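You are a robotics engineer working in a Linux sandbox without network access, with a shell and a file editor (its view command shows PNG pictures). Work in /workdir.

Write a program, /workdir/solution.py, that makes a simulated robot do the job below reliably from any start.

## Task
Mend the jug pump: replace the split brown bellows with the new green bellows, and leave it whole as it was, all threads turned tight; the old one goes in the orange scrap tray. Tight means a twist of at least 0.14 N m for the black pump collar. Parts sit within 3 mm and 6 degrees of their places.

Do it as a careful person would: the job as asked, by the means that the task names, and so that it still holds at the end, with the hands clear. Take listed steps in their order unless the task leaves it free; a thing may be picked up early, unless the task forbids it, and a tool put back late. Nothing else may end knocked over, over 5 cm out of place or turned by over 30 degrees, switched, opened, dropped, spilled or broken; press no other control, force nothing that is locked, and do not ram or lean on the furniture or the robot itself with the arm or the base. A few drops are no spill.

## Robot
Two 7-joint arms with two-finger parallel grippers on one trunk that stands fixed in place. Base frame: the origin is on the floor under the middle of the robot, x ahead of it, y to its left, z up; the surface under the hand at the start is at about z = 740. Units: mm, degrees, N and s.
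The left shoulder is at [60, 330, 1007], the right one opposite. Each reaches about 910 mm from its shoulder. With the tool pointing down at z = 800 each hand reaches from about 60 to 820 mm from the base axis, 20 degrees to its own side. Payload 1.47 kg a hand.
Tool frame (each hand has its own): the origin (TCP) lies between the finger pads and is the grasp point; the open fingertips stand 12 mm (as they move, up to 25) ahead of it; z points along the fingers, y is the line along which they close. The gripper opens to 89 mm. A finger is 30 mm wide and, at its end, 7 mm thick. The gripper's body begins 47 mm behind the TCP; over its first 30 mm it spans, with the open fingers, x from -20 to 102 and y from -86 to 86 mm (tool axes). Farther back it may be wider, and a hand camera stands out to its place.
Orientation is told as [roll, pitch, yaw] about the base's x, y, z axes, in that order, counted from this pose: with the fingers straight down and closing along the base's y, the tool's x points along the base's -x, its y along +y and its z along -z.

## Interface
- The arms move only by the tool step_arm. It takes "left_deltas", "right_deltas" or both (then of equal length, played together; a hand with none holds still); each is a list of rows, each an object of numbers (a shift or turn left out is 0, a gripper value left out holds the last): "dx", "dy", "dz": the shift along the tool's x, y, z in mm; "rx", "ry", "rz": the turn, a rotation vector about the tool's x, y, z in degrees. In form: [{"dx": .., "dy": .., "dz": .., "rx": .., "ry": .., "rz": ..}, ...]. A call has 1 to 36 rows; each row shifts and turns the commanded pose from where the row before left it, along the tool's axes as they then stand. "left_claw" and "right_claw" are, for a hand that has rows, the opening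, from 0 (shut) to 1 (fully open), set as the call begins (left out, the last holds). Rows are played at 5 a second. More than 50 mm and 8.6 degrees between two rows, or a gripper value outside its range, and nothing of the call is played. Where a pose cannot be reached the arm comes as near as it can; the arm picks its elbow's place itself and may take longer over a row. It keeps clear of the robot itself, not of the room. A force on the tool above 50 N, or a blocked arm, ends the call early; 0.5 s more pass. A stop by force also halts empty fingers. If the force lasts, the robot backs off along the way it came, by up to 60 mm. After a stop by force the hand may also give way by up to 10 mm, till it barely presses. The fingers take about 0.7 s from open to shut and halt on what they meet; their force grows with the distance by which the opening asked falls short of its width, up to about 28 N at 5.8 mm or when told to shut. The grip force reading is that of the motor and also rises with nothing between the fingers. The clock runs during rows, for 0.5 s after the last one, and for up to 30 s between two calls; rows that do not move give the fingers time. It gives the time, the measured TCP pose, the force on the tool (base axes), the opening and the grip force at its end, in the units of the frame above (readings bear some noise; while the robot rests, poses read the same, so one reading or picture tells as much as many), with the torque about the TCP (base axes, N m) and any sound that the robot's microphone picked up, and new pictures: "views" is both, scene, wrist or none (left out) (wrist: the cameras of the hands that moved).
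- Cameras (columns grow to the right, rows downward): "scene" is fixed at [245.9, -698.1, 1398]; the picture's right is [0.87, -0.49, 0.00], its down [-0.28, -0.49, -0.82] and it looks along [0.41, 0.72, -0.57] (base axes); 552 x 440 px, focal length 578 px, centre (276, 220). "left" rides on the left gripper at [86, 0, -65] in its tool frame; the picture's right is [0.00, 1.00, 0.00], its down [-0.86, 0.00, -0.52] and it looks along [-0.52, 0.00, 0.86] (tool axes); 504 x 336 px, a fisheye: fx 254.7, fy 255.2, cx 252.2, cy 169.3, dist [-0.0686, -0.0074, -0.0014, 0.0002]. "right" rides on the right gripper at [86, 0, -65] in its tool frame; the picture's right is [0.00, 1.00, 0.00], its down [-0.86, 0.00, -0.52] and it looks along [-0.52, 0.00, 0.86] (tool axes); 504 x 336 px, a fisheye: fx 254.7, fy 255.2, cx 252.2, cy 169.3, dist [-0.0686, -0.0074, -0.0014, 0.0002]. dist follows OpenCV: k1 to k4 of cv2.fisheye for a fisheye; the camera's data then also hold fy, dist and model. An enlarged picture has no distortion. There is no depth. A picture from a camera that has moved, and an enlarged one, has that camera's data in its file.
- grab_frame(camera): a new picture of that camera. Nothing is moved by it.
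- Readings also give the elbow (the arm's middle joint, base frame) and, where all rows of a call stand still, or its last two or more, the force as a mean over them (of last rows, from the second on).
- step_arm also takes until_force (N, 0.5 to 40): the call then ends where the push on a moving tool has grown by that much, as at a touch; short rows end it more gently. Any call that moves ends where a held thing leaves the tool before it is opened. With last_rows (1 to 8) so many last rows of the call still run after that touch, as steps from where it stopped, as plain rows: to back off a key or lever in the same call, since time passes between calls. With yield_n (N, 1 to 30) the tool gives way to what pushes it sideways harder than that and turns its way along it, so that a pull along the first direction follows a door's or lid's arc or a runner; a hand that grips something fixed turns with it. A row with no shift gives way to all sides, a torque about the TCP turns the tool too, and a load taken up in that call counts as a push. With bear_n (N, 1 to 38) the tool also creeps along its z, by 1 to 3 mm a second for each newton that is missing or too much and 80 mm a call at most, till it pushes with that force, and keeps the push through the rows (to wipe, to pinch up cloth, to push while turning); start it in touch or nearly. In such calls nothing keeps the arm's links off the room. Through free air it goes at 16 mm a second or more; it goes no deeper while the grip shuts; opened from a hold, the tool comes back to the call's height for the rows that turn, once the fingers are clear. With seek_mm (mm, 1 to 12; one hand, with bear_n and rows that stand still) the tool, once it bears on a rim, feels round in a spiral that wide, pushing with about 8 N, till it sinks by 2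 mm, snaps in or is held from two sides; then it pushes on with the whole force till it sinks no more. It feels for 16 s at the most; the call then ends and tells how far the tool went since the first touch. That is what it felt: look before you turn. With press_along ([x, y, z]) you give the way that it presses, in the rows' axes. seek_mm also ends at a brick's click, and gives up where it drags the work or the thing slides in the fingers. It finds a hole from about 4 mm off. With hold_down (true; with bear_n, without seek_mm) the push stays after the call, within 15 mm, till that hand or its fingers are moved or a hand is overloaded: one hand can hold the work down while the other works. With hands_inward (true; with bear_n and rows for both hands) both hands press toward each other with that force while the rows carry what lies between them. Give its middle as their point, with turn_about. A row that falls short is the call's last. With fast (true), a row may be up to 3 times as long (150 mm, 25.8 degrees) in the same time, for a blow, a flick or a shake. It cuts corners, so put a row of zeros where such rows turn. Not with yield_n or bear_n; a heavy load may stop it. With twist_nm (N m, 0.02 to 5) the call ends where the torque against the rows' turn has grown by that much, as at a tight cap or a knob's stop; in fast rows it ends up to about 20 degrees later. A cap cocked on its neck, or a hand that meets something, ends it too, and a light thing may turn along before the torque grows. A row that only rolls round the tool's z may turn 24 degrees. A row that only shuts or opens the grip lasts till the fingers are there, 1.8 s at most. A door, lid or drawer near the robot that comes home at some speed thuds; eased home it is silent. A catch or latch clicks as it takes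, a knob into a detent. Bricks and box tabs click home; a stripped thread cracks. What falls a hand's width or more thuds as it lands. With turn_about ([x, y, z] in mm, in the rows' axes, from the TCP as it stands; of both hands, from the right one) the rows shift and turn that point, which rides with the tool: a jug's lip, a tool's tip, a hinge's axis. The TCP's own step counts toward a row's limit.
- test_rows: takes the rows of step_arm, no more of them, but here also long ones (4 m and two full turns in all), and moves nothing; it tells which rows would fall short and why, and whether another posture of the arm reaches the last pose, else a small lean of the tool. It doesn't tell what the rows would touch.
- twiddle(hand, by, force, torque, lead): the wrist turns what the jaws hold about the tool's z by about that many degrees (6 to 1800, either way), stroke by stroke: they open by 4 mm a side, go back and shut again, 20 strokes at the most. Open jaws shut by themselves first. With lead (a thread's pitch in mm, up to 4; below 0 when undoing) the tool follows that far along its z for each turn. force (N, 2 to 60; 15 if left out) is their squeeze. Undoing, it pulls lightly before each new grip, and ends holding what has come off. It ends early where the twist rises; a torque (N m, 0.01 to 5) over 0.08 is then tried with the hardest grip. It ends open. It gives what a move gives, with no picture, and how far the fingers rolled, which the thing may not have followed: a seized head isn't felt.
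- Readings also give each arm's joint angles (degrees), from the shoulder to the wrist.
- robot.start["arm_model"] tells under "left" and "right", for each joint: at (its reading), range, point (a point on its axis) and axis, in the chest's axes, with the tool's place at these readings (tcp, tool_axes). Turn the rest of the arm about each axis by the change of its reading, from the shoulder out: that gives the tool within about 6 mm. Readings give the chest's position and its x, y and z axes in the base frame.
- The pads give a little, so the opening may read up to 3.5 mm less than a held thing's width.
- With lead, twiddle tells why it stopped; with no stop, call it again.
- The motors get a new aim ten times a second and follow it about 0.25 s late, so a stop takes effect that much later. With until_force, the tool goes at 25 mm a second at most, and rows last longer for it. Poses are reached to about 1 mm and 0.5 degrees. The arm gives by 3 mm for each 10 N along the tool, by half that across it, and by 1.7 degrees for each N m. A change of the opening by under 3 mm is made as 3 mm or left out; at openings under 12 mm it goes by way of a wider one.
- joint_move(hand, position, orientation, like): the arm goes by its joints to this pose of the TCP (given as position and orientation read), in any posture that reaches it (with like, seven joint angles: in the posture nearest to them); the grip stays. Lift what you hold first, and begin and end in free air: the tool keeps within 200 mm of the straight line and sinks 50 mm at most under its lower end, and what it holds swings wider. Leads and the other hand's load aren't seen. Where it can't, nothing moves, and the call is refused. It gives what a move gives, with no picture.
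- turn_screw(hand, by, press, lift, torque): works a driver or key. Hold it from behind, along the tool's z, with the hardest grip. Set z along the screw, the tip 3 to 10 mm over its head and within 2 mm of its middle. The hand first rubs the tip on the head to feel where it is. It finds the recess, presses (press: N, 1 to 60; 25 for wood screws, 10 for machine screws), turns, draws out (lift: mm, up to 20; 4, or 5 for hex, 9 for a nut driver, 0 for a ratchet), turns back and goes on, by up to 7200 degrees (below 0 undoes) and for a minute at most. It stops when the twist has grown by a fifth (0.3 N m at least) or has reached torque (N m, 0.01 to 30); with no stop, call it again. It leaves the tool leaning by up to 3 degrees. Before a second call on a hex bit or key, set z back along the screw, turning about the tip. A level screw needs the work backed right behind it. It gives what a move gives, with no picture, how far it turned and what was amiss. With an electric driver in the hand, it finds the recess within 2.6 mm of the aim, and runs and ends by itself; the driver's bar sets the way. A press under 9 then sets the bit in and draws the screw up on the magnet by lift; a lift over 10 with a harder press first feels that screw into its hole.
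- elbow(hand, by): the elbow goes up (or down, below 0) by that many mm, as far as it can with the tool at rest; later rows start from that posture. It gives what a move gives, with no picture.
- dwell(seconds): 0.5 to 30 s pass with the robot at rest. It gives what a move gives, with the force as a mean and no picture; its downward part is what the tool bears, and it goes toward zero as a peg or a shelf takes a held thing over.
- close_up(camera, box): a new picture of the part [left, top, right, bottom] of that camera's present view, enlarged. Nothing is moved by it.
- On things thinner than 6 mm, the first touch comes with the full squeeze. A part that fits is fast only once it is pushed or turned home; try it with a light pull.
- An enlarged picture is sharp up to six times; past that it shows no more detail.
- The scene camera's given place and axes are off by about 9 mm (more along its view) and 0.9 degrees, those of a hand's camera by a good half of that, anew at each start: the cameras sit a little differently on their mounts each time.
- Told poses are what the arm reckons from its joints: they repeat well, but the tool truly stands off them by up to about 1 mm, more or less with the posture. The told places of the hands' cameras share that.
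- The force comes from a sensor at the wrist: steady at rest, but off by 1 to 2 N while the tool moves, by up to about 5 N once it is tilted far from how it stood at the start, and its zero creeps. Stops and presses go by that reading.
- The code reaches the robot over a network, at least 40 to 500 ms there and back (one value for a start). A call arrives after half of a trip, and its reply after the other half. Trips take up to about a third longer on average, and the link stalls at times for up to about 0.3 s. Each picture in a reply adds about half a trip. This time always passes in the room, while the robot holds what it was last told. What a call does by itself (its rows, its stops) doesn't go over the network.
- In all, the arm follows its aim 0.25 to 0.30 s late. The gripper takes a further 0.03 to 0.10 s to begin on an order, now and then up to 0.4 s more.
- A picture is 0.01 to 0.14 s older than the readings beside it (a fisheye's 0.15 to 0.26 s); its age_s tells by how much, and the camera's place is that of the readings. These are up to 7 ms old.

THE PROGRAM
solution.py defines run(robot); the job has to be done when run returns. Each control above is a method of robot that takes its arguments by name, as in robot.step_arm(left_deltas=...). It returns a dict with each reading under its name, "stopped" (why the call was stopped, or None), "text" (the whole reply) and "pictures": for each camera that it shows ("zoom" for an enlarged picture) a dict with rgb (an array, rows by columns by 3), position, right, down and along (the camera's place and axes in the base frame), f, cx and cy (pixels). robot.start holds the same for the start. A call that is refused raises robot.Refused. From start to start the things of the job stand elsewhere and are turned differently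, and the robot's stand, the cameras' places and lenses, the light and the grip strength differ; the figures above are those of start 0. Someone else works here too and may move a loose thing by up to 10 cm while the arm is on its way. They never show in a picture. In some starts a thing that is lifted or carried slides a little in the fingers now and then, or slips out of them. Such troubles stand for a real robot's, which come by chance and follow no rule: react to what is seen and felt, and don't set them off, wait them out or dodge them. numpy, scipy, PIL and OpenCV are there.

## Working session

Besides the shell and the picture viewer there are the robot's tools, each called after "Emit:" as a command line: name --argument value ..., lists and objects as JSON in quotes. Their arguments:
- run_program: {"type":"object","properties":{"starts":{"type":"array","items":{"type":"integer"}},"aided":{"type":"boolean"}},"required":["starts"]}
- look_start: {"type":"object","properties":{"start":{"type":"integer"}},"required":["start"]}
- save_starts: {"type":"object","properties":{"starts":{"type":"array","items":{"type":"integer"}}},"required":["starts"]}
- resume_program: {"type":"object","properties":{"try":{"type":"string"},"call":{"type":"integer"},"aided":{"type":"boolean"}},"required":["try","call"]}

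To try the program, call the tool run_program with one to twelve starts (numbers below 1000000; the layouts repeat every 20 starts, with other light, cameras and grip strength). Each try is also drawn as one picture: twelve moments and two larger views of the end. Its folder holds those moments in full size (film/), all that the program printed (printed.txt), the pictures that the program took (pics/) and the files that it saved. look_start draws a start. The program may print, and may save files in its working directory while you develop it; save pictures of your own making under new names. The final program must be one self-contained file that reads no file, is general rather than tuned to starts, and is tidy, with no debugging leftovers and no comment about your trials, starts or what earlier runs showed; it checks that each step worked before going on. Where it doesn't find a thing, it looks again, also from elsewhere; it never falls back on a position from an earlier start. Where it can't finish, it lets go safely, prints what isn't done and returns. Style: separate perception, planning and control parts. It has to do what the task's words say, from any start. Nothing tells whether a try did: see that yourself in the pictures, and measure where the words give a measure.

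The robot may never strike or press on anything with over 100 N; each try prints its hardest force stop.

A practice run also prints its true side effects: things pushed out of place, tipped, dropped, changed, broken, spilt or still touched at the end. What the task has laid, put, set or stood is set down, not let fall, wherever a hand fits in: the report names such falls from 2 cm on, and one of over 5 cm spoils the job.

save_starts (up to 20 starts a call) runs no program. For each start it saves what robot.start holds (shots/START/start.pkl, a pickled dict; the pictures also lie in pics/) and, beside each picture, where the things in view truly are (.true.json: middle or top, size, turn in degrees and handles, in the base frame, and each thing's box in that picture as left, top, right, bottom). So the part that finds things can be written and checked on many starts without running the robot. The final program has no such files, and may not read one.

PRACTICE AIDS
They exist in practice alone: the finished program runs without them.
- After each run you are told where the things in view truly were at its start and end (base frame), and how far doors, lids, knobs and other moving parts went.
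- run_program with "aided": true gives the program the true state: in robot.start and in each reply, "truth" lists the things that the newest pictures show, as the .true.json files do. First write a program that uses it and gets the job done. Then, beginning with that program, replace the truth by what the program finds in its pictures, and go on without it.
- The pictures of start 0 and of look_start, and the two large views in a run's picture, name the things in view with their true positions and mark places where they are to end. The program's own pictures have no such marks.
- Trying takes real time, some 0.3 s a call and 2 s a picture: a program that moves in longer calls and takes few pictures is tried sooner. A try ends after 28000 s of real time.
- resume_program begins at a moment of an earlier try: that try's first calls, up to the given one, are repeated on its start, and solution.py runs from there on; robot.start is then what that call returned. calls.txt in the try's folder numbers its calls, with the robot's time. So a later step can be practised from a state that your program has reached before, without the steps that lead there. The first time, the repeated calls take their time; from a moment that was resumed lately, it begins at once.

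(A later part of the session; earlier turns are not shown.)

```bash
cd /workdir/dev && sed -n 330,440p src/20_perception.py && cat src/30_planning.py
```

```text
    fit = fit_outline([view], solids, Placed(layout.pump.foot), (*slack, 0.02, 0.02, 0.02), (6, 3, 1.5))
    if fit.support < 0.36 or apart(fit.placed.foot, layout.pump.foot) > 7:
        return None
    return Placed(fit.placed.foot + layout.seat(part) - layout.pump.foot)


def find_spout(views, foot, fitted):
    """The way that the spout points, and how clearly it is seen."""
    ways = np.arange(0.0, 360.0, 2.0)
    line = np.array([(40, 0, 70), (48, 0, 72), (56, 0, 74), (64, 0, 76), (72, 0, 77)], float)
    nozzle = np.array([(SPOUT_REACH, 0, 55)], float)
    turns = spin(ways[:, None] * UP)
    total = np.zeros(len(ways))
    for view in views:
        def share(points, colour):
            points = np.einsum("wij,pj->wpi", turns, points).reshape(-1, 3)
            pixels = view.project(points + foot)
            seen = view.shows(points + foot)
            for solid in pump_solids(fitted, ()):
                seen &= ~solid.crossed(points, view.position - foot, (0, 200))
            match = colour_mask(view.sample(pixels[None]), colour)[0]
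            return (match & seen).reshape(len(ways), -1).mean(axis=1)
        beside = np.minimum(share(line + (0, 13, 0), "white"), share(line - (0, 13, 0), "white"))
        total += share(line, "white") - beside + share(nozzle, "blue")
    total = sum(np.roll(total, shift) for shift in range(-3, 4)) / 7
    return wrap(ways[total.argmax()]), float(total.max())


def fit_loose(view, part, point, axis, layout):
    """Fits a part that rests on the ground about at a point, on end or lying as the axis says."""
    on_end = abs(axis[2]) > 0.5
    axis = UP * np.sign(axis[2]) if on_end else heading(bearing(axis))
    middle = layout.on_ground(point) + UP * (part.height / 2 if on_end else part.radius)
    guess = Placed(middle - axis * part.height / 2, axis)
    fit = fit_outline([view], [solid_of(part)], guess, STANDING if on_end else LYING)
    middle = fit.placed.middle(part)
    possible = in_work_area(layout.board, middle) and apart(middle, layout.pump.foot) > BODY_RADIUS + 8
    return fit if possible else fit._replace(support=0.0)


def part_blobs(view, part, layout, height):
    return blob_places(view, part.colour, height, 2 * part.radius * max(part.height, 40), layout.board)


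def follow_part(view, part, layout):
    """A loose part that stands or lies as before, at or near its last place; or None."""
    view, axis, last = view.blocked_by(layout.balls(but=part)), layout.loose[part].axis, layout.loose[part].middle(part)
    if np.linalg.norm(last - view.position) > NEAR:
        return None
    fits = [fit_loose(view, part, last, axis, layout)]
    if not best_of(fits, 0.6):
        fits += [doubted(fit_loose(view, part, point, axis, layout))
                 for point, _ in part_blobs(view, part, layout, last[2] - BOARD_Z) if apart(point, last) < STRAY]
    return best_of(fits, 0.5)


def doubted(fit):
    return fit._replace(support=fit.support - 0.1)


def find_part(view, part, layout):
    """A loose part anywhere in a view, whichever way it stands or lies; or None."""
    view = view.blocked_by(layout.balls(but=part))
    points = [point for point, _ in part_blobs(view, part, layout, part.height / 2)]
    fits = [fit_loose(view, part, point, UP, layout) for point in points]
    if not best_of(fits, 0.88):
        fits += [doubted(fit_loose(view, part, point, -UP, layout)) for point in points if part is HEAD]
        fits += [doubted(fit_loose(view, part, point, heading(way), layout))
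                 for point, spread in part_blobs(view, part, layout, part.radius)
                 for way in spread + np.arange(0, 360, 45)]
    placed = best_of(fits, 0.45)
    if part is COLLAR and placed and placed.stands and lip_is_down(view, placed.foot):
        return Placed(placed.foot + UP * part.height, -UP)
    return placed


def lip_is_down(view, foot):
    """Whether a collar shows its lip at the foot of its bore, and so is upside down."""
    def blackness(side, height):
        points = [foot + heading(side + turn) * COLLAR_LIP + UP * height for turn in range(-40, 41, 5)]
        return colour_mask(view.sample(view.project(points)[None]), "black").mean()

    near = bearing(view.position - foot)
    return blackness(near + 180, 1) > blackness(near, COLLAR.height - 1) + 0.4


def find_held(view, part, pose, believed):
    """A part between the fingers, which let it slide and rock only along their faces.

    It is taken to sit as believed, unless its outline clearly says otherwise.
    """
    def by_fingers(points):
        local, eye = (points - pose.point) @ pose.axes, (view.position - pose.point) @ pose.axes
        on_pad = eye + (local - eye) * (part.width / 2 / np.maximum(np.abs(local[:, 1:2]), 1e-6))
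        return (on_pad[:, 0] > -24) & (on_pad[:, 2] < fingertip_lead(part.width) + 4)

    def fit(slack, reaches):
        return fit_outline([view], [solid_of(part)], believed.carried(pose), slack, reaches, pose.axes, by_fingers)

    view = copy.copy(view)
    view.blockers = view.blockers[:0]
    kept = fit((0.3, 1, 0.3, 0.02, 0.3, 0.02), (3, 1.5))
    slid = fit((0.3, 1, 8, 0.02, 1, 0.02), (8, 5, 3, 1.5))
    rocked = fit((4, 1, 8, 0.02, 5, 0.02), (12, 8, 5, 3, 1.5))
    placed = (best_of([rocked], max(kept.support + 0.3, slid.support + 0.3, 0.85))
              or best_of([slid], max(kept.support + 0.14, 0.45)))
    if not placed:
        return believed
    found = placed.within(pose)
    return found._replace(foot=found.foot * (1, 0, 1))

# ======================================================================================
# Planning
# ======================================================================================

FULL_OPENING = 89.0
HOLD_HEIGHT, HOLD_LEAN, HOLD_SETBACK = 64.0, 86.0, 4.0
HOLD_STANDOFF, HOLD_LOOKOUT, HOLD_ENTRY = 35.0, 200.0, 330.0
SWING_Z = 1000.0
ARMS_GAP = 65.0         # the robot lets its arms come no nearer to each other
STROKE = 90.0
FINGER_PLAY = 24.0      # how much wider than a part the fingers open round it
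HOVER = 25.0            # how far over a thing the fingers or their load wait
LOWEST_GRIP = 31.0      # how far over the ground the TCP has to stay at any lean
MOST_LEAN = 68.0
HAND_BODY = np.array([
    (0, -28, -72, 26), (0, 0, -72, 26), (0, 28, -72, 26), (0, -18, -105, 34), (0, 18, -105, 34),
    (0, 0, -150, 42), (0, 0, -200, 45), (0, 0, -245, 48),
    (-42, 0, -88, 16), (-42, 0, -106, 16), (60, 0, -103, 10), (93, 0, -78, 21)], float)


def finger_balls(point, axes, opening):
    gap, lead = opening / 2, fingertip_lead(opening)
    finger = [(x, gap + 5, z, 6) for x in (-9, 0, 9) for z in (lead - 6, lead - 20, lead - 34)]
    finger += [(0, gap + 18, lead - 45, 13), (0, gap + 28, -48, 13)]
    balls = np.vstack([finger, np.array(finger) * (1, -1, 1, 1)])
    return np.c_[balls[:, :3] @ axes.T + point, balls[:, 3]]


def hand_balls(point, axes, opening):
    """A hand's bulk as balls (x, y, z, radius)."""
    return np.vstack([finger_balls(point, axes, opening), np.c_[HAND_BODY[:, :3] @ axes.T + point, HAND_BODY[:, 3]]])


class Arm:
    """One arm's kinematics and bulk."""

    HOLDING_POSTURE = (17, 58, 52, 138, -136, 123, 152)     # the hand level, its camera on top

    def __init__(self, start, name):
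        model = start["arm_model"][name]
        chest, origin = np.array(start["chest axes"]).T, np.array(start["chest position"])
        self.name = name
        self.mirror = 1.0 if name == "left" else -1.0
        self.zero = np.array(model["at"])
        self.low, self.high = np.array(model["range"]).T
        self.pivots = np.array(model["point"]) @ chest.T + origin
        self.axes = unit(np.array(model["axis"]) @ chest.T)
        self.tcp = chest @ model["tcp"] + origin
        self.tool = chest @ np.array(model["tool_axes"]).T
        self.shoulder = self.pivots[0]
        self.rest = Pose(at_height(self.shoulder + heading(10 * self.mirror) * 330, 1070), 10 * self.mirror)

    def forward(self, joints):
        """The TCP, the tool's axes, and a point and the axis of each joint."""
        turns = spin(self.axes * (joints - self.zero)[:, None])
        turn, shift, pivots, axes = np.eye(3), np.zeros(3), [], []
        for pivot, axis, own in zip(self.pivots, self.axes, turns):
            pivots.append(turn @ pivot + shift)
            axes.append(turn @ axis)
            shift = shift + turn @ (pivot - own @ pivot)
            turn = turn @ own
        return turn @ self.tcp + shift, turn @ self.tool, np.array(pivots), np.array(axes)

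    def lifted(self, joints, z):
        """The nearest posture with the TCP at least at a height."""
        for _ in range(15):
            point, _, pivots, axes = self.forward(joints)
            slope = np.radians(np.cross(axes, point - pivots)[:, 2])
            joints = joints + slope * np.clip(z - point[2], 0, 20) / (slope @ slope)
        return np.clip(joints, self.low, self.high)

    def inverse(self, pose, seed):
        """Joint angles near the seed, and away from their ends, for a pose; or None."""
        joints, wanted = np.array(seed, float), pose.axes
        middle, half = (self.high + self.low) / 2, (self.high - self.low) / 2
        for count in range(40):
            point, axes, pivots, joint_axes = self.forward(joints)
            error = np.r_[(pose.point - point) / 300, np.radians(spin_of(wanted @ axes.T))]
            if count > 5 and np.abs(error).max() < 1e-3:
                return joints
            jacobian = np.r_[np.cross(joint_axes, point - pivots).T / 300, joint_axes.T]
            solver = jacobian.T @ np.linalg.inv(jacobian @ jacobian.T + 1e-4 * np.eye(6))
            step = solver @ error
            if count < 5:
                step -= (np.eye(7) - solver @ jacobian) @ (0.3 * ((joints - middle) / half) ** 5)
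            step *= min(1.0, 0.4 / max(np.abs(step).max(), 1e-9))
            joints = np.clip(joints + np.degrees(step), self.low, self.high)
        return None

    def slack(self, joints):
        return float(np.minimum(joints - self.low, self.high - joints).min())

    def outward(self, point):
        return bearing(point - self.shoulder)

    def within_reach(self, point):
        """The nearest point at that height which the hand reaches easily, with its fingers down."""
        span = 0.94 * np.linalg.norm(np.diff(self.pivots[[0, 3, 4]], axis=0), axis=1).sum()
        wrist = (self.tcp - self.pivots[4]) @ self.tool
        reach = np.sqrt(span ** 2 - (point[2] + wrist[2] - self.shoulder[2]) ** 2) + np.hypot(*wrist[:2])
        return point - heading(self.outward(point)) * max(0.0, apart(point, self.shoulder) - reach)

    def wound(self, pose):
        """The same pose, with its side counted as the wrist has to turn to get there."""
        outward = self.outward(pose.point)
        return pose._replace(side=outward + wrap(pose.side - outward))

    def posture(self, pose):
        """The elbow-up posture for a pose with the fingers more or less down; or None."""
        outward = self.outward(pose.point)
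        return self.inverse(pose, (-self.mirror * outward, 15, 0, 100, 0, 75,
                                   self.mirror * (pose.side - outward)))

    def column_balls(self):
        return np.array([(*at_height(self.shoulder, z), 65.0) for z in (790, 860, 930, 1000)])

    def balls(self, joints, opening):
        """The hand's balls, and those of the links between shoulder and hand."""
        point, axes, pivots, joint_axes = self.forward(joints)
        shoulder, elbow, wrist = pivots[0], pivots[3], pivots[4]
        bend = wrist + joint_axes[4] * ((elbow - wrist) @ joint_axes[4])
        links = np.vstack([np.linspace(shoulder, elbow, 6)[1:], np.linspace(bend, wrist, 8)])
        return hand_balls(point, axes, opening), np.c_[links, np.full(len(links), 52.0)]

    def bulk(self, joints, opening):
        return np.vstack([*self.balls(joints, opening), self.column_balls()])


def rod_gap(balls, foot, axis, radius, length):
    along = (balls[:, :3] - foot) @ axis
    across = np.linalg.norm(balls[:, :3] - foot - along[:, None] * axis, axis=1)
    return block_gap(balls, np.c_[across - radius, np.abs(along - length / 2) - length / 2])


def box_gap(balls, middle, axes, size):
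    return block_gap(balls, np.abs((balls[:, :3] - middle) @ axes) - size / 2)


def tray_gap(balls, tray):
    beyond = np.abs(tray.local(balls[:, :3]) - UP * TRAY_SIZE[2] / 2) - TRAY_SIZE / 2
    return block_gap(balls, np.c_[np.abs(beyond[:, :2].max(axis=1) + 3) - 3, beyond[:, 2]])


def block_gap(balls, beyond):
    """The least gap of the balls to a solid, from how far they lie beyond its faces."""
    distance = np.linalg.norm(np.maximum(beyond, 0), axis=1) + np.minimum(beyond.max(axis=1), 0)
    return float((distance - balls[:, 3]).min())


def balls_gap(a, b):
    distance = np.linalg.norm(a[:, None, :3] - b[None, :, :3], axis=2)
    return float((distance - a[:, None, 3] - b[None, :, 3]).min())


def hops(start, end):
    """The postures that lead from one to another in small steps."""
    return np.linspace(start, end, int(np.abs(end - start).max() / 25) + 2)[1:]


def grip_pose(part, placed, side, lean):
    """The pose that takes a part, with the fingertips clear of the ground, also once it is turned over."""
    if placed.stands:
        return Pose(placed.foot + UP * (part.grip + abs(lean) / 8), side, lean)
    high, wide = (part.radius, part.height / 2) if placed.lies else (part.height / 2, part.radius)
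    back = -heading(side) * np.sign(lean) * (LOWEST_GRIP - wide)
    return Pose(placed.middle(part) + UP * (LOWEST_GRIP - high) + back, side, lean)


def resting_pose(part, held, spot, side):
    """The pose that sets a held part down on a spot, as near to upright as the hand can lean."""
    upright = np.degrees(np.arctan2(held.axis[0], -held.axis[2]))
    quarters = np.ceil((abs(upright) - MOST_LEAN) / 90)
    middle = spot + UP * (part.radius if quarters == 1 else part.height / 2)
    pose = Pose(middle, side, float(upright - np.sign(upright) * 90 * quarters))
    return pose.shifted(-pose.axes @ held.middle(part))


def sits_well(part, held):
    """Whether a part is held from above, as it has to be for the pump or the tray."""
    return held.tilt > 168 and np.linalg.norm(held.foot - (0, 0, part.grip)) < 9


def moves_left(layout):
    """The parts that still have to be moved and where to, in their order."""
    unopened = OLD in layout.fitted
    moves = [(part, "board") for part in (COLLAR, HEAD) if unopened and part in layout.fitted]
    moves += [(OLD, "tray")] * (layout.place_of(OLD) != "tray")
    return moves + [(part, "pump") for part in (NEW, HEAD, COLLAR) if unopened or part not in layout.fitted]


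class Choice(NamedTuple):
    """A pose and how good it is, in mm of room; with no pose, none will do."""
    score: float = -np.inf
    pose: Pose = None


class Hold(NamedTuple):
    """A way for one hand to hold the pump from the side."""
    holder: str
    side: float
    high: np.ndarray    # the posture above it, from which the hand comes down


class Planner:
    """Chooses hands, wrist turns and places so that the arms keep clear of everything."""

    ROOMY = 30.0
    LEAFLET_LEAN, LEAFLET_SIZE = 25.0, np.array([200.0, 900.0, 310.0])

    def __init__(self, arms, layout):
        self.arms, self.layout = arms, layout

    def other(self, name):
        return "right" if name == "left" else "left"

    # ---- room ----

    def room(self, balls, ignore=()):
        """The least gap between these balls and the things on the table."""
        layout, gaps = self.layout, [np.inf]
        if layout.board:
            gaps.append(self.leaflet_gap(balls))
        if layout.tray:
            gaps.append(tray_gap(balls, layout.tray))
        if layout.pump and "pump" not in ignore:
            pump, spout = layout.pump, np.array([SPOUT_REACH + 8, 16, SPOUT_HEIGHT])
            gaps.append(rod_gap(balls, pump.foot, UP, BODY_RADIUS - 3, layout.pump_top - pump.foot[2]))
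            gaps.append(box_gap(balls, pump.foot + pump.axes @ (spout * (0.5, 0, 0.5)), pump.axes, spout))
        for part, placed in layout.loose.items():
            if part not in ignore:
                gaps.append(rod_gap(balls, placed.foot, placed.axis, part.radius, part.height))
        return min(gaps)

    def leaflet_gap(self, balls):
        """The leaflet leans back somewhere behind the board, and behind all the loose parts."""
        board = self.layout.board
        fronts = [board.local(placed.middle(part))[0] + 35 for part, placed in self.layout.loose.items()]
        edge = board.foot + board.axes[:, 0] * (max([BOARD_SIZE[0] / 2, *fronts]) + 15)
        axes = board.axes @ spin((0, self.LEAFLET_LEAN, 0))
        return box_gap(balls, edge + axes @ (self.LEAFLET_SIZE * (0.5, 0, 0.5)), axes, self.LEAFLET_SIZE)

    def resting_balls(self, name):
        arm = self.arms[name]
        return arm.bulk(arm.posture(arm.rest), FULL_OPENING)

    def arm_room(self, name, joints, opening, others, ignore=()):
        """The least gap of an arm in a posture: to things, the table, itself and the other arm."""
        arm = self.arms[name]
        hand, links = arm.balls(joints, opening)
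        both = np.vstack([hand, links])
        body = both[len(hand) - len(HAND_BODY):]
        if (body[:, 2] - body[:, 3]).min() < BOARD_Z + 6:
            return -np.inf
        return min(self.room(both, ignore),
                   balls_gap(both, others) - 10,
                   balls_gap(np.vstack([hand, links[-3:]]), arm.column_balls()) - 10)

    def pose_room(self, name, pose, opening, others, ignore=()):
        """As arm_room, for a pose; far below zero where it is out of reach."""
        arm = self.arms[name]
        joints = arm.posture(pose)
        if joints is None or arm.slack(joints) < 12 or joints[3] < 35:
            return -np.inf
        return self.arm_room(name, joints, opening, others, ignore)

    # ---- hands that work from above ----

    def best_pose(self, name, poses, opening, others, ignore=(), near=None):
        """Of some poses, the earlier ones preferred, the one with the most room."""
        best = Choice()
        for rank, pose in enumerate(poses):
            cost = rank / 6 + 10 * (abs(pose.lean - poses[0].lean) > 1)
            cost += 0 if near is None else abs(pose.side - near) / 40
            room = min(self.room(hand_balls(pose.point, pose.axes, opening), ignore), self.ROOMY)
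            for lift in (0, 100):
                if room > -3 and room - cost > best.score:
                    room = min(room, self.pose_room(name, pose.shifted(UP * lift), opening, others, ignore))
            if room > -3 and room - cost > best.score:
                best = Choice(room - cost, pose)
        return best

    def sides(self, name, point):
        """The sides to which a hand can turn at a point."""
        return self.arms[name].outward(point) + np.array(sorted(range(-140, 141, 20), key=abs))

    def grasp(self, name, part, placed, others, ignore):
        """The best pose from which to take a part.

        One that has fallen over is taken at a lean, so that leaning the other way turns it up.
        """
        sides = self.sides(name, placed.foot)
        if placed.stands:
            ways = [(side, lean) for lean in (0, 20, -20, 40) for side in sides]
        elif placed.lies:
            ways = [(bearing(placed.axis) + turn, lean) for turn, lean in ((180, 50), (0, -35), (180, 62))]
        else:
            ways = [(side, 50) for side in sides]
        poses = [self.arms[name].wound(grip_pose(part, placed, *way)) for way in ways]
        return self.best_pose(name, poses, part.width + FINGER_PLAY, others, ignore)

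    def shifting_grasp(self, name, part, placed, others):
        """The best pose from which to take a lying part just as it lies."""
        poses = [self.arms[name].wound(grip_pose(part, placed, bearing(placed.axis) + turn, lean))
                 for lean in (0, 20, -20, 45) for turn in (0, 180)]
        return self.best_pose(name, poses, part.width + FINGER_PLAY, others, (part,))

    def across(self, name, part, placed, others):
        """The best pose from which to see a fallen part from the side."""
        point = placed.middle(part) + UP * 85
        poses = [self.arms[name].wound(Pose(point + UP * lift, bearing(placed.axis) + turn))
                 for lift in (0, 50) for turn in (90, -90, 60, -60, 120, -120)]
        return self.best_pose(name, poses, FULL_OPENING, others)

    def release(self, name, part, held, spot, others, ignore, near=None):
        """The best pose that sets a held part down on a spot.

        One that can't be stood up yet is laid so that it can be from there.
        """
        poses = [resting_pose(part, held, spot, side) for side in self.sides(name, spot)]
        if held.carried(poses[0]).lies:
            poses = [pose for pose in poses if self.grasp(name, part, held.carried(pose), others, ignore).score > 12]
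        return self.best_pose(name, poses, part.width + FINGER_PLAY, others, ignore, near)

    def fetch(self, name, part, place, others):
        """The best pose from which to take a part, rated also for setting it down at a place.

        One that lies where it can't be turned up is taken as it lies.
        """
        placed = self.layout.whereabouts(part)
        choice = self.grasp(name, part, placed, others, (part, self.layout.place_of(part)))
        if placed.lies and choice.score < 3:
            shifting = self.shifting_grasp(name, part, placed, others)
            return shifting._replace(score=shifting.score - 50) if shifting.score > choice.score else choice
        held = choice.pose and placed.within(choice.pose)
        if held and place != "board" and sits_well(part, held):
            release = self.release(name, part, held, self.fixed_spot(part, place), others, (part, place))
            return choice._replace(score=min(choice.score, release.score))
        return choice

    def route(self, start, goal, bulk_at, others):
        """Up, across and down to a goal, as low as leaves room for the bulk at each pose."""
        if apart(start.point, goal.point) < 15 and abs(start.side - goal.side) + abs(start.lean - goal.lean) < 10:
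            return [goal]
        for z in np.arange(min(start.point[2], goal.point[2]), 1100, 15):
            ends = [pose.raised_to(max(z, pose.point[2])) for pose in (start, goal)]
            bulk = np.vstack([bulk_at(ends[0].toward(ends[1], share)) for share in np.linspace(0, 1, 30)])
            if min(self.room(bulk), balls_gap(bulk, others), (bulk[:, 2] - bulk[:, 3]).min() - BOARD_Z) > 15:
                break
        return [*ends, goal]

    def fixed_spot(self, part, place):
        """The spot that a part is to stand on in the tray or on the pump."""
        if place == "tray":
            return self.layout.tray.foot + UP * TRAY_FLOOR
        return self.layout.pump.foot + UP * (part.seat + (THREAD_LENGTH if part is COLLAR else 0))

    def free_spot(self, name, part, held, others, start):
        """A spot on the board where a part can be set down and taken up again."""
        board, spots = self.layout.board, []
        inner = BOARD_SIZE[:2] / 2 - part.radius - 15
        for x in np.linspace(-inner[0], inner[0], 9):
            for y in np.linspace(-inner[1], inner[1], 15):
                spot = at_height(board.foot + board.axes @ (x, y, 0), BOARD_Z)
                gap = self.room(np.array([(*(spot + UP * 15), part.radius)]), (part,))
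                behind = apart(spot, self.layout.pump.foot - heading(self.layout.pump.facing) * 110)
                reach = apart(spot, self.arms[name].shoulder)
                score = min(gap, 70) - max(0, 130 - behind) - max(0, reach - 560) / 2 - apart(spot, start) / 12
                if gap > 18 and self.layout.ground(spot) == BOARD_Z:
                    spots.append((score, spot))
        best = (-np.inf, None)
        for score, spot in sorted(spots, key=lambda entry: -entry[0])[:40]:
            if score < best[0]:
                break
            room = self.release(name, part, held, spot, others, (part,)).score
            best = max(best, (score - 4 * max(0, self.ROOMY - 5 - room), spot), key=lambda entry: entry[0])
        if best[1] is None:
            raise Setback(f"there is no room to set the {part.name} down")
        return best[1]

    # ---- the hand that holds the pump ----

    def hold_pose(self, side, setback=HOLD_SETBACK, height=HOLD_HEIGHT):
        return Pose(at_height(self.layout.pump.foot, BOARD_Z + height) - heading(side) * setback, side, HOLD_LEAN)

    def swing(self, name, high):
        """The postures on the way from an arm's rest to a high holding posture."""
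        arm = self.arms[name]
        rest = arm.posture(arm.rest._replace(side=arm.rest.side + arm.mirror * np.clip(high[6], -140, 140)))
        return [rest, *(arm.lifted(joints, SWING_Z) for joints in hops(rest, high)[:-1]), high]

    def rated_holds(self, reach):
        """The scores and the holds that there is room for, so many degrees either side of the spout's way."""
        for name in self.arms:
            others = self.resting_balls(self.other(name))
            for off_spout in range(-reach, reach + 1, 9):
                score, hold = self.rate_hold(name, self.layout.pump.facing + off_spout, others)
                if hold:
                    yield score - abs(off_spout) / 10, hold

    def holds(self):
        """The ways to hold the pump from behind its spout, the best first."""
        def merit(rated):
            return rated[0] - max(0, abs(rated[1].side - self.layout.pump.facing) - 36)

        return [hold for _, hold in sorted(self.rated_holds(45), key=merit, reverse=True)]

    def handy_turn(self):
        """The turn of the pump after which it can be held best, with room for the spout's sweep."""
        pump = self.layout.pump
        for _, hold in sorted(self.rated_holds(135), key=lambda rated: -rated[0]):
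            off_spout = hold.side - pump.facing
            turn = off_spout - np.clip(off_spout, -18, 18)
            sweep = [(*(pump.foot + heading(pump.facing + way) * reach + UP * (SPOUT_HEIGHT - 20)), 15)
                     for way in np.linspace(0, turn, 20) for reach in (SPOUT_REACH - 30, SPOUT_REACH)]
            if self.room(np.array(sweep), ("pump",)) > 0:
                return turn
        return 0.0

    def rate_hold(self, name, side, others):
        """The score of a hold from a side, and the hold; or None for it, if the arms have no room."""
        arm, worker, postures = self.arms[name], self.other(name), []
        for pose in [self.hold_pose(side)] + [self.hold_pose(side, HOLD_STANDOFF, height)
                                              for height in (HOLD_HEIGHT, HOLD_LOOKOUT, HOLD_ENTRY)]:
            postures.append(arm.inverse(pose, postures[-1] if postures else arm.HOLDING_POSTURE))
            if postures[-1] is None:
                return 0.0, None
        slack = min(arm.slack(joints) for joints in postures)
        room = min(self.arm_room(name, joints, FULL_OPENING, others, ("pump",)) for joints in postures)
        arms_gap = min(balls_gap(np.vstack(arm.balls(joints, FULL_OPENING)), others) for joints in postures)
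        elbow = arm.forward(postures[0])[2][3]
        if slack < 5 or room < 0 or arms_gap < ARMS_GAP or elbow[2] < arm.shoulder[2]:
            return 0.0, None
        swing = min(self.arm_room(name, joints, FULL_OPENING, others)
                    for joints in self.swing(name, postures[-1]))
        links = np.vstack([arm.balls(postures[0], BODY_WIDTH)[1], arm.column_balls()])
        top = self.arms[worker].wound(Pose(self.layout.seat(COLLAR) + UP * COLLAR.grip, side))
        work = min(self.pose_room(worker, top._replace(side=top.side + turn).shifted(UP * lift),
                                  FULL_OPENING, links, ("pump",))
                   for turn in (-STROKE / 2, STROKE / 2) for lift in (0, 100))
        score = min(room, 25) + min(slack, 18) * 1.5 + (min(swing, 40) + min(work, 40) + min(arms_gap, 120)) / 2
        return score, Hold(name, side, postures[-1]) if min(swing, work) >= 0 else None
```

```bash
cd /workdir/dev && sed -n 1,330p src/40_control.py
```

```text
# ======================================================================================
# Control
# ======================================================================================

STILL = {"dx": 0.0}
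TIGHT = 0.32        # N m: well over the 0.14 asked, so that the collar is at its stop
NUDGES = [np.zeros(3)] + [1.3 * heading(way) for way in (0, 180, 60, 240, 120, 300)]


def row_toward(point, axes, pose):
    values = np.r_[(pose.point - point) @ axes, spin_of(axes.T @ pose.axes)]
    return dict(zip(("dx", "dy", "dz", "rx", "ry", "rz"), map(float, values)))


class Hand:
    """Moves one hand, and keeps track of its aim, its load and its camera."""

    def __init__(self, robot, readings, name):
        self.robot, self.readings, self.name = robot, readings, name
        self.arm = Arm(robot.start, name)
        self.gains = colour_gains(robot.start["pictures"][name]["rgb"])
        self.mount = np.zeros(6)
        self.part = self.held = None        # the load, and where it sits in the tool's axes
        self.unsure = False                 # whether the load has failed to go where it should
        self.hold = None                    # how it holds the pump
        self.aim = self.pose_near(self.arm.outward(self.point) + self.arm.mirror * self.joints[6])

    def reading(self, what):
        return np.array(self.readings[f"{self.name}_{what}"], float)

    point = property(lambda self: self.reading("position"))
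    joints = property(lambda self: self.reading("joint angles"))
    width = property(lambda self: float(self.reading("grip_width")))
    lift = property(lambda self: float(self.reading("wrist_force")[2]))
    twist = property(lambda self: float(self.reading("torque")[2]))

    @property
    def axes(self):
        return Rotation.from_euler("xyz", self.reading("orientation"), degrees=True).as_matrix() @ TOOL_DOWN

    @property
    def pose(self):
        return self.pose_near(self.aim.side)

    def pose_near(self, side):
        x, y, z = self.axes.T
        return Pose(self.point, side + wrap(bearing(y) + 90 - side), float(np.degrees(np.arctan2(x[2], -z[2]))))

    def bulk_at(self, pose):
        balls = hand_balls(pose.point, pose.axes, self.width)
        return np.vstack([balls, self.held.carried(pose).balls(self.part)]) if self.part else balls

    def call(self, control, **arguments):
        try:
            self.readings.update(control(**arguments))
        except self.robot.Refused as refusal:
            raise Setback(f"the {self.name} arm refused a move ({refusal})") from refusal

    def play(self, rows, **options):
        """Plays rows, and tells whether they were stopped early."""
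        self.call(self.robot.step_arm, **{f"{self.name}_deltas": rows}, **options)
        return bool(self.readings["stopped"])

    def check_load(self):
        if self.part and self.width < self.part.width - 8:
            part, self.part = self.part, None
            raise Setback(f"the {part.name} slipped out of the fingers")

    def go(self, goal, step=40.0, turn=8.0, **guards):
        """Goes straight to a pose, and tells whether a guard ended the move before it."""
        start = self.aim
        line = np.r_[goal.point - start.point, goal.side - start.side, goal.lean - start.lean]
        count = int(np.ceil(max(np.linalg.norm(line[:3]) / step, np.abs(line[3:]).sum() / turn) - 0.01))
        way = [start.toward(goal, share) for share in np.linspace(0, 1, count + 1)]
        for first in range(0, count, 36):
            stretch = way[first:first + 37]
            stopped = self.play([row_toward(a.point, a.axes, b) for a, b in zip(stretch, stretch[1:])], **guards)
            self.aim = stretch[-1]
            if stopped:
                now = self.pose_near((stretch[0].side + stretch[-1].side) / 2)
                gone = np.r_[now.point - start.point, now.side - start.side, now.lean - start.lean]
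                self.aim = now if "twist_nm" in guards else start.toward(goal, gone @ line / (line @ line))
            self.check_load()
            if stopped and guards:
                return True
            if stopped or np.linalg.norm(self.point - self.aim.point) > 15:
                self.aim = self.pose
                raise Setback(f"the {self.name} hand didn't get through")
        return False

    def trim(self, **options):
        """Takes up what the free hand stands off its aim, and lets it come to rest."""
        self.play([row_toward(self.point, self.axes, self.aim), STILL], **options)
        self.check_load()

    def open_to(self, width):
        self.play([STILL] * 2, **{f"{self.name}_claw": min(width / FULL_OPENING, 1.0)})

    def shut(self):
        self.play([STILL] * 3, **{f"{self.name}_claw": 0.0})

    def swing(self, postures, goal):
        """Goes by the joints, from posture to posture; the last one stands for the goal."""
        for count, joints in enumerate(postures, 1):
            point, axes = (goal.point, goal.axes) if count == len(postures) else self.arm.forward(joints)[:2]
            with warnings.catch_warnings():
                warnings.simplefilter("ignore")
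                angles = Rotation.from_matrix(axes @ TOOL_DOWN).as_euler("xyz", degrees=True)
            self.call(self.robot.joint_move, hand=self.name, position=point.tolist(),
                      orientation=angles.tolist(), like=joints.tolist())
            if self.readings["stopped"]:
                raise Setback(f"the {self.name} arm didn't get through")
        self.aim = goal


class Cell:
    """The robot at its table: gets its hands about, looks, and keeps the layout up to date."""

    def __init__(self, robot):
        self.readings = dict(robot.start)
        self.hands = {name: Hand(robot, self.readings, name) for name in ("left", "right")}
        self.layout = Layout(fitted={part: part.seat for part in (OLD, HEAD, COLLAR)})
        self.seen = set()       # what the last picture showed
        self.studied = None     # where the pump stood when its spout was last made out
        self.planner = Planner({name: hand.arm for name, hand in self.hands.items()}, self.layout)

    def other(self, hand):
        return self.hands[self.planner.other(hand.name)]

    def free_hands(self):
        """The hands that don't hold the pump, the one nearest to it first."""
        hands = [hand for hand in self.hands.values() if not hand.hold]
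        return sorted(hands, key=lambda hand: apart(hand.point, self.layout.pump.foot)) if self.layout.pump else hands

    def pump_side_hand(self):
        return min(self.hands.values(), key=lambda hand: apart(hand.arm.shoulder, self.layout.pump.foot))

    def loaded_hand(self):
        return next((hand for hand in self.hands.values() if hand.part), None)

    def others(self, hand):
        """The bulk of the other arm, as it will stand while this hand works."""
        other = self.other(hand)
        return other.arm.bulk(other.joints, other.width) if other.hold else self.planner.resting_balls(other.name)

    # ---- getting about ----

    def travel(self, hand, goal):
        if not self.other(hand).hold:
            self.rest(self.other(hand))
        self.follow(hand, goal)

    def follow(self, hand, goal):
        for pose in self.planner.route(hand.aim, goal, hand.bulk_at, self.others(hand)):
            hand.go(pose, step=30 if hand.part else 45)

    def rest(self, hand):
        if np.linalg.norm(hand.aim.point - hand.arm.rest.point) > 1:
            self.follow(hand, hand.arm.rest)

    # ---- looking ----

    def view(self, hand):
        """Takes a picture with a hand's camera."""
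        hand.trim(views="wrist")
        other = self.other(hand)
        blockers = [finger_balls(hand.point, hand.axes, hand.width) + (0, 0, 0, 3),
                    hand.arm.column_balls(), other.arm.bulk(other.joints, other.width)]
        if hand.part:
            blockers.append(hand.held.carried(hand.pose).balls(hand.part))
        return View(self.readings["pictures"][hand.name], hand.axes, hand.mount, hand.gains, np.vstack(blockers))

    def look(self, hand):
        """Takes a picture, and takes note of the load and of the things that it shows."""
        view = self.view(hand)
        if hand.part:
            hand.held = find_held(view, hand.part, hand.pose, hand.held)
        self.take_note(view)
        return view

    def take_note(self, view):
        layout = self.layout
        tray, foot, self.seen = find_tray(view, layout.board), find_pump(view, layout), {"board"}
        if tray:
            layout.tray = tray
            self.seen.add("tray")
        if foot is not None:
            layout.pump = Flat(foot, layout.pump.facing if layout.pump else 0.0)
            self.seen.add("pump")
        for part in layout.loose if layout.pump else ():
            placed = follow_part(view, part, layout)
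            if placed:
                layout.loose[part] = placed
                self.seen.add(part)

    def confirm(self, thing, view):
        """Where the last look shows a part, or whether it shows another thing; if not, searches for it."""
        if thing in self.layout.fitted:
            found = "pump" in self.seen and find_fitted(view, thing, self.layout)
        else:
            found = thing in self.seen and self.layout.loose.get(thing, True)
        if not found:
            self.search(thing, view)
        return found

    def search(self, thing, *views):
        """Looks for the pump, the tray or a part: in these views, then from one place after another."""
        for view in itertools.chain(views, self.lookouts()):
            self.take_note(view)
            if self.pick_out(thing, view) if thing in PARTS else thing in self.seen:
                return
        raise Unfinished(f"the {getattr(thing, 'name', thing)} isn't to be seen")

    def pick_out(self, part, view):
        """Notes where a view shows a part, loose or on the pump; False if it doesn't show it."""
        layout = self.layout
        loose = find_part(view, part, layout)
        fitted = not loose and "pump" in self.seen and find_fitted(view, part, layout)
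        if loose:
            layout.forget(part)
            layout.loose[part] = loose
        elif fitted:
            layout.forget(part)
            layout.fitted[part] = fitted.foot[2] - layout.pump.foot[2]
        return bool(loose or fitted)

    def lookouts(self):
        """Goes from one high place over the table to the next, and gives the view from each."""
        for turn, sideways in ((130, 100), (-60, 100), (40, 220), (-120, 0)):
            for hand in self.free_hands():
                middle = self.layout.board.foot if self.layout.board else np.array([450.0, 0, 0])
                point = hand.arm.within_reach(at_height(middle + (-60, sideways * hand.arm.mirror, 0), 1060))
                self.travel(hand, Pose(point, hand.arm.outward(point) - hand.arm.mirror * turn))
                yield self.view(hand)

    def survey(self):
        """Finds the board, the pump, the tray and the new bellows."""
        views = [self.view(hand) for hand in self.hands.values()]
        for hand in self.hands.values():
            hand.swing(hops(hand.joints, hand.arm.posture(hand.arm.rest)), hand.arm.rest)
        layout, lookouts = self.layout, self.lookouts()
        while True:
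            layout.board = layout.board or find_board(views)
            for view in views if layout.board else ():
                self.take_note(view)
                placed = layout.pump and NEW not in layout.loose and find_part(view, NEW, layout)
                if placed:
                    layout.loose[NEW] = placed
            if layout.pump and layout.tray and layout.loose:
                return
            views = views[-1:] + [next(lookouts, None)]
            if views[-1] is None:
                raise Unfinished("the pump, the tray or the new bellows isn't to be seen")

    def study_pump(self, hand):
        """Looks at the pump from all round, which also tells how the hand's camera is mounted."""
        layout = self.layout
        for _ in range(3):
            views = []
            for turn, height in ((-125, 110), (-40, 45), (45, 110), (130, 45)):
                point = hand.arm.within_reach(at_height(layout.pump.foot, layout.pump_top + height))
                self.travel(hand, Pose(point, hand.arm.outward(point) + turn))
                views.append(self.look(hand))
            fit = fit_pump(views, layout.pump.foot, layout.fitted, (16, 8, 4, 2, 1.5), calibrate=True)
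            facing, clearness = find_spout(views, fit.placed.foot, layout.fitted)
            if fit.support > 0.6 and clearness > 1:
                hand.mount = fit.mount
                self.take_note(views[-1])
                layout.pump, self.studied = Flat(layout.on_ground(fit.placed.foot), facing), fit.placed.foot
                return
        raise Unfinished("the pump can't be made out")


class Porter:
    """Takes parts up and sets them down."""

    def __init__(self, cell):
        self.cell, self.layout, self.planner = cell, cell.layout, cell.planner

    def best_hand(self, part, choose):
        """The hand with the best choice of pose, or the one nearest to a part, and that pose."""
        foot = self.layout.whereabouts(part).foot
        choices = {hand: choose(hand.name, self.cell.others(hand)) for hand in self.cell.free_hands()}
        hand = max(choices, key=lambda hand: choices[hand].score - apart(hand.point, foot) / 60)
        return hand, choices[hand].pose if choices[hand].score > -np.inf else None

    def examine(self, part):
        """Looks at a fallen part from near, where its outline tells which end is which."""
        placed = self.layout.whereabouts(part)
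        hand, pose = self.best_hand(part, lambda name, others: self.planner.across(name, part, placed, others))
        if pose:
            self.cell.travel(hand, pose)
            self.cell.search(part, self.cell.look(hand))

    def take(self, part, place):
        """Takes a part up; where it isn't as expected, only notes how it is."""
        cell, layout = self.cell, self.layout
        if not layout.whereabouts(part).stands:
            self.examine(part)
        expected = layout.whereabouts(part)
        hand, pose = self.best_hand(part, lambda name, others: self.planner.fetch(name, part, place, others))
        if not pose and place != "board" and layout.neighbours(part):
            self.take(layout.neighbours(part)[0], "board")
            return
        if not pose:
            cell.search(part)
            raise Setback(f"no hand has room to take the {part.name}")
        cell.travel(hand, pose.shifted(UP * (HOVER + 35)))
        placed = cell.confirm(part, cell.look(hand))
        if placed and apart(placed.foot, expected.foot) < 12 and placed.axis @ expected.axis > 0.97:
            turned = wrap(bearing(placed.axis) - bearing(expected.axis)) if placed.lies else 0.0
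            self.close_in(hand, part, grip_pose(part, placed, pose.side + turned, pose.lean), placed.top(part))
            self.grip(hand, part)
            self.lift(hand, part, placed)

    def close_in(self, hand, part, pose, top):
        """Lowers the open fingers round a part, from just over the top of what stands there."""
        hand.open_to(part.width + FINGER_PLAY)
        hand.go(pose.raised_to(top + fingertip_lead(hand.width) + 10))
        hand.trim()
        if hand.go(pose, step=5, until_force=5):
            raise Setback(f"the fingers met something beside the {part.name}")

    def grip(self, hand, part):
        hand.shut()
        if abs(hand.width - part.width) > 4:
            raise Setback(f"the fingers didn't get hold of the {part.name}")

    def lift(self, hand, part, placed):
```

```bash
cd /workdir/dev && sed -n 330,670p src/40_control.py
```

```text
    def lift(self, hand, part, placed):
        """Lifts a gripped part clear of where it was."""
        on_pump, held = part in self.layout.fitted, placed.within(hand.pose)
        hand.part, hand.held, hand.unsure = part, held._replace(foot=held.foot * (1, 0, 1)), False
        self.layout.forget(part)
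        depth = self.layout.pump_top - placed.foot[2] if on_pump else 0.0
        if hand.go(hand.aim.shifted(UP * (depth + HOVER)), step=5, until_force=15):
            raise Setback(f"the {part.name} sticks")

    def spot(self, hand, place):
        if place == "board":
            return self.planner.free_spot(hand.name, hand.part, hand.held, self.cell.others(hand), hand.point)
        return self.planner.fixed_spot(hand.part, place)

    def approach(self, hand, place):
        """Carries the load over a place and looks: the pose that sets it down and its depth
        under the rim there, or None if things aren't as expected."""
        cell, layout, part = self.cell, self.layout, hand.part
        expected = self.spot(hand, place)
        depth = {"pump": layout.pump_top, "tray": BOARD_Z + TRAY_SIZE[2], "board": BOARD_Z}[place] - expected[2]
        planned = self.planner.release(hand.name, part, hand.held, expected, cell.others(hand), (place,), hand.aim.side).pose
        if not planned:
            raise Setback(f"there is no room to bring the {part.name} to the {place}")
        aside = heading(planned.side) * (-40 if place == "pump" else 0)
        cell.travel(hand, planned.shifted(aside + UP * (depth + HOVER)))
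        base = (layout.outermost or place) if place == "pump" else place
        if not cell.confirm(base, cell.look(hand)):
            return None
        spot = self.spot(hand, place)
        pose = resting_pose(part, hand.held, spot, planned.side)
        return (pose, depth) if apart(spot, expected) < 10 and abs(pose.lean - planned.lean) < 6 else None

    def put(self, hand, place):
        """Sets the load down, on the board if it sits badly in the fingers, and sees that it stays."""
        cell, layout, part = self.cell, self.layout, hand.part
        place = place if sits_well(part, hand.held) and not hand.unsure else "board"
        way = self.approach(hand, place)
        if not way:
            return
        self.lower(hand, *way, tolerance=15 if place != "pump" else 4.5 if part is COLLAR else 9)
        placed, hand.part = hand.held.carried(way[0]), None
        if place == "pump":
            layout.fitted[part] = placed.foot[2] - layout.pump.foot[2]
        else:
            layout.loose[part] = placed
        self.let_go(hand, part, layout.pump_top if place == "pump" else placed.top(part))
        placed = cell.confirm(part, cell.look(hand))
        if placed and (part, place) == (HEAD, "pump") and apart(placed.foot, layout.pump.foot) > 3:
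            self.take(part, place)

    def lower(self, hand, pose, depth, tolerance):
        """Lowers the load from over a rim till it rests at a pose, feeling about where it catches."""
        hand.go(pose.shifted(UP * (depth + HOVER - 8)))
        for nudge in NUDGES:
            hand.go(pose.shifted(nudge).raised_to(hand.aim.point[2]))
            hand.trim()
            if not hand.go(pose.shifted(nudge - UP * 16), step=3, until_force=3):
                break
            if hand.point[2] < pose.point[2] + tolerance:
                return
            hand.go(hand.aim.shifted(UP * 4))
        hand.unsure = True
        raise Setback(f"the {hand.part.name} didn't come to rest")

    def let_go(self, hand, part, top):
        hand.open_to(part.width + FINGER_PLAY)
        hand.go(hand.aim.raised_to(top + HOVER + 35), step=20)
        hand.open_to(FULL_OPENING)

    def unload(self):
        """Sets any load on the board or, failing that, on whatever is under it."""
        hand = self.cell.loaded_hand()
        for _ in range(4):
            with contextlib.suppress(Setback, Unfinished):
                if hand and hand.part:
                    self.put(hand, "board")
        if hand and hand.part:
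            hand.go(hand.aim.raised_to(TABLE_Z + 15), step=5, until_force=3)
            part, hand.part = hand.part, None
            self.let_go(hand, part, hand.aim.point[2])


class Fitter:
    """Holds the pump with one hand, and turns its collar with the other."""

    def __init__(self, cell, porter):
        self.cell, self.porter, self.layout, self.planner = cell, porter, cell.layout, cell.planner
        self.failed_holds = 0       # in a row; each makes it try a less likely one

    @property
    def holder(self):
        return next((hand for hand in self.cell.hands.values() if hand.hold), None)

    def choose_hold(self):
        """The next way to hold the pump; while it is still shut, it is turned if there are too few."""
        cell, layout, planner = self.cell, self.layout, self.planner
        if apart(layout.pump.foot, cell.studied) > 12:
            cell.study_pump(cell.pump_side_hand())
            self.failed_holds = 0
        holds = planner.holds()
        turn = planner.handy_turn() if layout.tight and len(holds) < self.failed_holds + 3 else 0.0
        if turn:
            self.turn_pump(turn)
            holds, self.failed_holds = planner.holds(), 0
        if not holds:
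            raise Unfinished("no hand has room to hold the pump")
        return holds[self.failed_holds % len(holds)]

    def turn_pump(self, turn):
        """Turns the whole pump where it stands, by its tight collar."""
        hand = self.cell.pump_side_hand()
        self.take_collar(hand, hand.arm.outward(self.layout.pump.foot) - turn / 2)
        hand.go(hand.aim._replace(side=hand.aim.side + turn).shifted(UP * 0.5), turn=4, twist_nm=0.15)
        self.porter.let_go(hand, COLLAR, self.layout.pump_top)
        self.cell.study_pump(hand)

    def hold_pump(self):
        cell, layout, planner = self.cell, self.layout, self.planner
        hold, planned = self.choose_hold(), layout.pump.foot
        hand = cell.hands[hold.holder]
        for each in cell.hands.values():
            cell.rest(each)
        hand.hold, self.failed_holds = hold, self.failed_holds + 1
        hand.swing(planner.swing(hand.name, hold.high), planner.hold_pose(hold.side, HOLD_STANDOFF, HOLD_ENTRY))
        for height in (HOLD_LOOKOUT, HOLD_HEIGHT):
            hand.go(planner.hold_pose(hold.side, HOLD_STANDOFF, height), step=25)
            cell.look(hand)
            room = planner.room(hand.bulk_at(planner.hold_pose(hold.side, HOLD_STANDOFF)), ("pump",))
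            if "pump" not in cell.seen or apart(layout.pump.foot, planned) > 12 or room < 0:
                raise Setback("the way to the pump isn't as planned")
        hand.go(planner.hold_pose(hold.side), step=10)
        hand.trim()
        hand.shut()
        if abs(hand.width - BODY_WIDTH) > 4:
            raise Setback("the fingers didn't get hold of the pump")
        self.failed_holds = 0

    def release_pump(self):
        hand = self.holder
        if not hand:
            return
        self.cell.rest(self.cell.other(hand))
        if hand.aim.lean > MOST_LEAN:
            hand.open_to(FULL_OPENING)
            if hand.aim.point[2] < BOARD_Z + HOLD_HEIGHT + 5:
                hand.go(hand.aim.shifted(heading(hand.aim.side) * (HOLD_SETBACK - HOLD_STANDOFF)), step=15)
            hand.go(hand.aim.raised_to(BOARD_Z + HOLD_ENTRY), step=30)
        way_back = self.planner.swing(hand.name, hand.joints)[-2::-1]
        hand.swing([*way_back, hand.arm.posture(hand.arm.rest)], hand.arm.rest)
        hand.hold = None

    def gauge_collar(self, hand):
        """Looks at the collar, and corrects its reckoned height where that is clearly off."""
        placed = self.cell.confirm(COLLAR, self.cell.look(hand))
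        if not placed:
            raise Setback("the collar wasn't seen on the pump")
        error = placed.foot[2] - self.layout.seat(COLLAR)[2]
        if abs(error) > 3.5:
            self.layout.fitted[COLLAR] += error

    def collar_pose(self, side):
        return Pose(self.layout.seat(COLLAR) + UP * COLLAR.grip, side)

    def take_collar(self, hand, side):
        self.cell.travel(hand, self.collar_pose(side).raised_to(self.layout.pump_top + HOVER + 20))
        self.gauge_collar(hand)
        self.porter.close_in(hand, COLLAR, self.collar_pose(side), self.layout.pump_top)
        self.porter.grip(hand, COLLAR)

    def take_both(self, turn):
        """Holds the pump, and takes its collar with the other hand, so far turned from the holder's side."""
        if not self.holder:
            self.hold_pump()
        hand = self.cell.other(self.holder)
        self.take_collar(hand, hand.arm.wound(self.collar_pose(self.holder.hold.side)).side + turn)
        return hand

    def regrip(self, hand, side):
        """Lets go of the collar, turns back to a side, and takes it again at its new height."""
        hand.open_to(COLLAR.width + 14)
        hand.go(self.collar_pose(side), turn=20)
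        hand.trim()
        self.porter.grip(hand, COLLAR)

    def turn(self, hand, side, strain, **options):
        """Turns the collar to a side, following its thread with a strain (mm, upward) on it."""
        start = hand.aim.side
        z = self.collar_pose(side).point[2] + (side - start) * THREAD_PITCH / 360
        stopped = hand.go(hand.aim._replace(side=side).raised_to(z + strain), **options)
        self.layout.fitted[COLLAR] += (hand.aim.side - start) * THREAD_PITCH / 360
        return stopped

    def unscrew(self):
        """Undoes the collar, with a light pull after each stroke, and lifts it off."""
        hand = self.take_both(-STROKE / 2)
        first, self.layout.tight = hand.aim.side, False
        for _ in range(16):
            seated = self.layout.fitted[COLLAR] < COLLAR.seat + 0.5
            jammed = self.turn(hand, first + STROKE, 0.6, twist_nm=0.7 if seated else 0.35)
            if self.comes_off(hand, 9 if jammed else 4):
                self.porter.lift(hand, COLLAR, Placed(hand.point - UP * COLLAR.grip))
                return
            self.regrip(hand, first)
        raise Setback("the collar doesn't come off")

    def comes_off(self, hand, pull):
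        """Whether the collar follows the hand upward with less than this pull (N)."""
        start, slack = hand.aim, hand.lift
        for rise in np.arange(2, 11, 2):
            hand.go(start.shifted(UP * rise))
            if slack - hand.lift > pull:
                hand.go(start)
                return False
        return True

    def screw_tight(self):
        """Runs the collar down by strokes, and by single degrees once it bears."""
        hand, fitted = self.take_both(STROKE / 2), self.layout.fitted
        first, last, careful = hand.aim.side, hand.aim.side - STROKE, 2
        while hand.twist < TIGHT and fitted[COLLAR] > COLLAR.seat - 4:
            if hand.aim.side < last + 1:
                self.regrip(hand, first)
            elif careful:
                self.turn(hand, hand.aim.side - 1, -0.4)
                careful = 5 if hand.twist > 0.1 else careful - 1
            elif self.turn(hand, last, -0.4, turn=5, twist_nm=0.14) or hand.twist > 0.1:
                careful = 5
        twist, fitted[COLLAR] = hand.twist, max(fitted[COLLAR], COLLAR.seat)
        self.porter.let_go(hand, COLLAR, self.layout.pump_top)
        self.gauge_collar(hand)
        self.layout.tight = twist >= TIGHT and fitted[COLLAR] < COLLAR.seat + 2.5
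        if not self.layout.tight:
            self.unscrew()
            raise Setback("the collar didn't run down its thread")


class Job:
    """Does whatever the layout calls for next, till the pump is mended."""

    MOST_ACTIONS, MOST_SETBACKS = 90, 16

    def __init__(self, robot):
        self.cell = Cell(robot)
        self.layout = self.cell.layout
        self.porter = Porter(self.cell)
        self.fitter = Fitter(self.cell, self.porter)
        self.facing = None      # the way that the pump faced when it was found

    def pump_turned(self):
        """How far the pump has been turned, if that is worth undoing."""
        turned = 0.0 if self.facing is None else wrap(self.layout.pump.facing - self.facing)
        return turned if abs(turned) > 8 else 0.0

    def still_to_do(self):
        moves = moves_left(self.layout)
        steps = [f"bring the {part.name} to the {place}" for part, place in moves]
        steps += ["screw the collar tight"] * ((COLLAR, "pump") in moves or not self.layout.tight)
        return steps + ["turn the pump back"] * bool(self.pump_turned())

    def act(self):
        """Takes the next step; tells whether the job has been seen to be done."""
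        cell, layout, porter = self.cell, self.layout, self.porter
        hand, (part, place) = cell.loaded_hand(), (moves_left(layout) or [(None, None)])[0]
        missing = [each for each in PARTS if layout.place_of(each) is None]
        if not hand:
            self.fitter.release_pump()
        if self.facing is None:
            self.survey()
        elif hand:
            porter.put(hand, place if hand.part is part else "board")
        elif missing:
            cell.search(missing[0])
            if missing[0] in layout.loose and layout.loose[missing[0]].stands:
                porter.examine(missing[0])
        elif part is COLLAR and part in layout.fitted:
            self.fitter.unscrew()
        elif part:
            porter.take(part, place)
        elif not layout.tight:
            self.fitter.screw_tight()
        elif self.pump_turned():
            self.fitter.turn_pump(-self.pump_turned())
        else:
            cell.search("tray")
            cell.search(OLD)
            return not moves_left(layout)
        return False

    def survey(self):
        self.cell.survey()
        for hand in self.cell.hands.values():
            self.cell.study_pump(hand)
        self.facing = self.layout.pump.facing

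    def get_clear(self):
        """Raises the working hands, with their loads, and lets go of the pump."""
        for hand in self.cell.free_hands():
            if not hand.part:
                hand.open_to(hand.width + FINGER_PLAY)
            z = hand.aim.point[2]
            hand.go(hand.aim.raised_to(np.clip(1000, z, z + 100)), step=20)
            if not hand.part:
                hand.open_to(FULL_OPENING)
        self.fitter.release_pump()

    def mend(self):
        setbacks, in_trouble = 0, False
        for _ in range(self.MOST_ACTIONS):
            try:
                if in_trouble:
                    self.get_clear()
                    in_trouble = False
                if self.act():
                    return
            except Setback as setback:
                print(f"Setback: {setback}.")
                setbacks, in_trouble = setbacks + 1, True
                if setbacks == self.MOST_SETBACKS:
                    break
        raise Unfinished("it has been tried too often")

    def do(self):
        try:
            self.mend()
            print("The pump is mended, and the old bellows is in the tray.")
        except Unfinished as reason:
            for step in (self.get_clear, self.porter.unload):
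                with contextlib.suppress(Setback):
                    step()
            print(f"Stopped, as {reason}. Not done: {'; '.join(self.still_to_do()) or 'the last check'}.")
        for hand in self.cell.free_hands():
            with contextlib.suppress(Setback):
                self.cell.rest(hand)


def run(robot):
    Job(robot).do()
```

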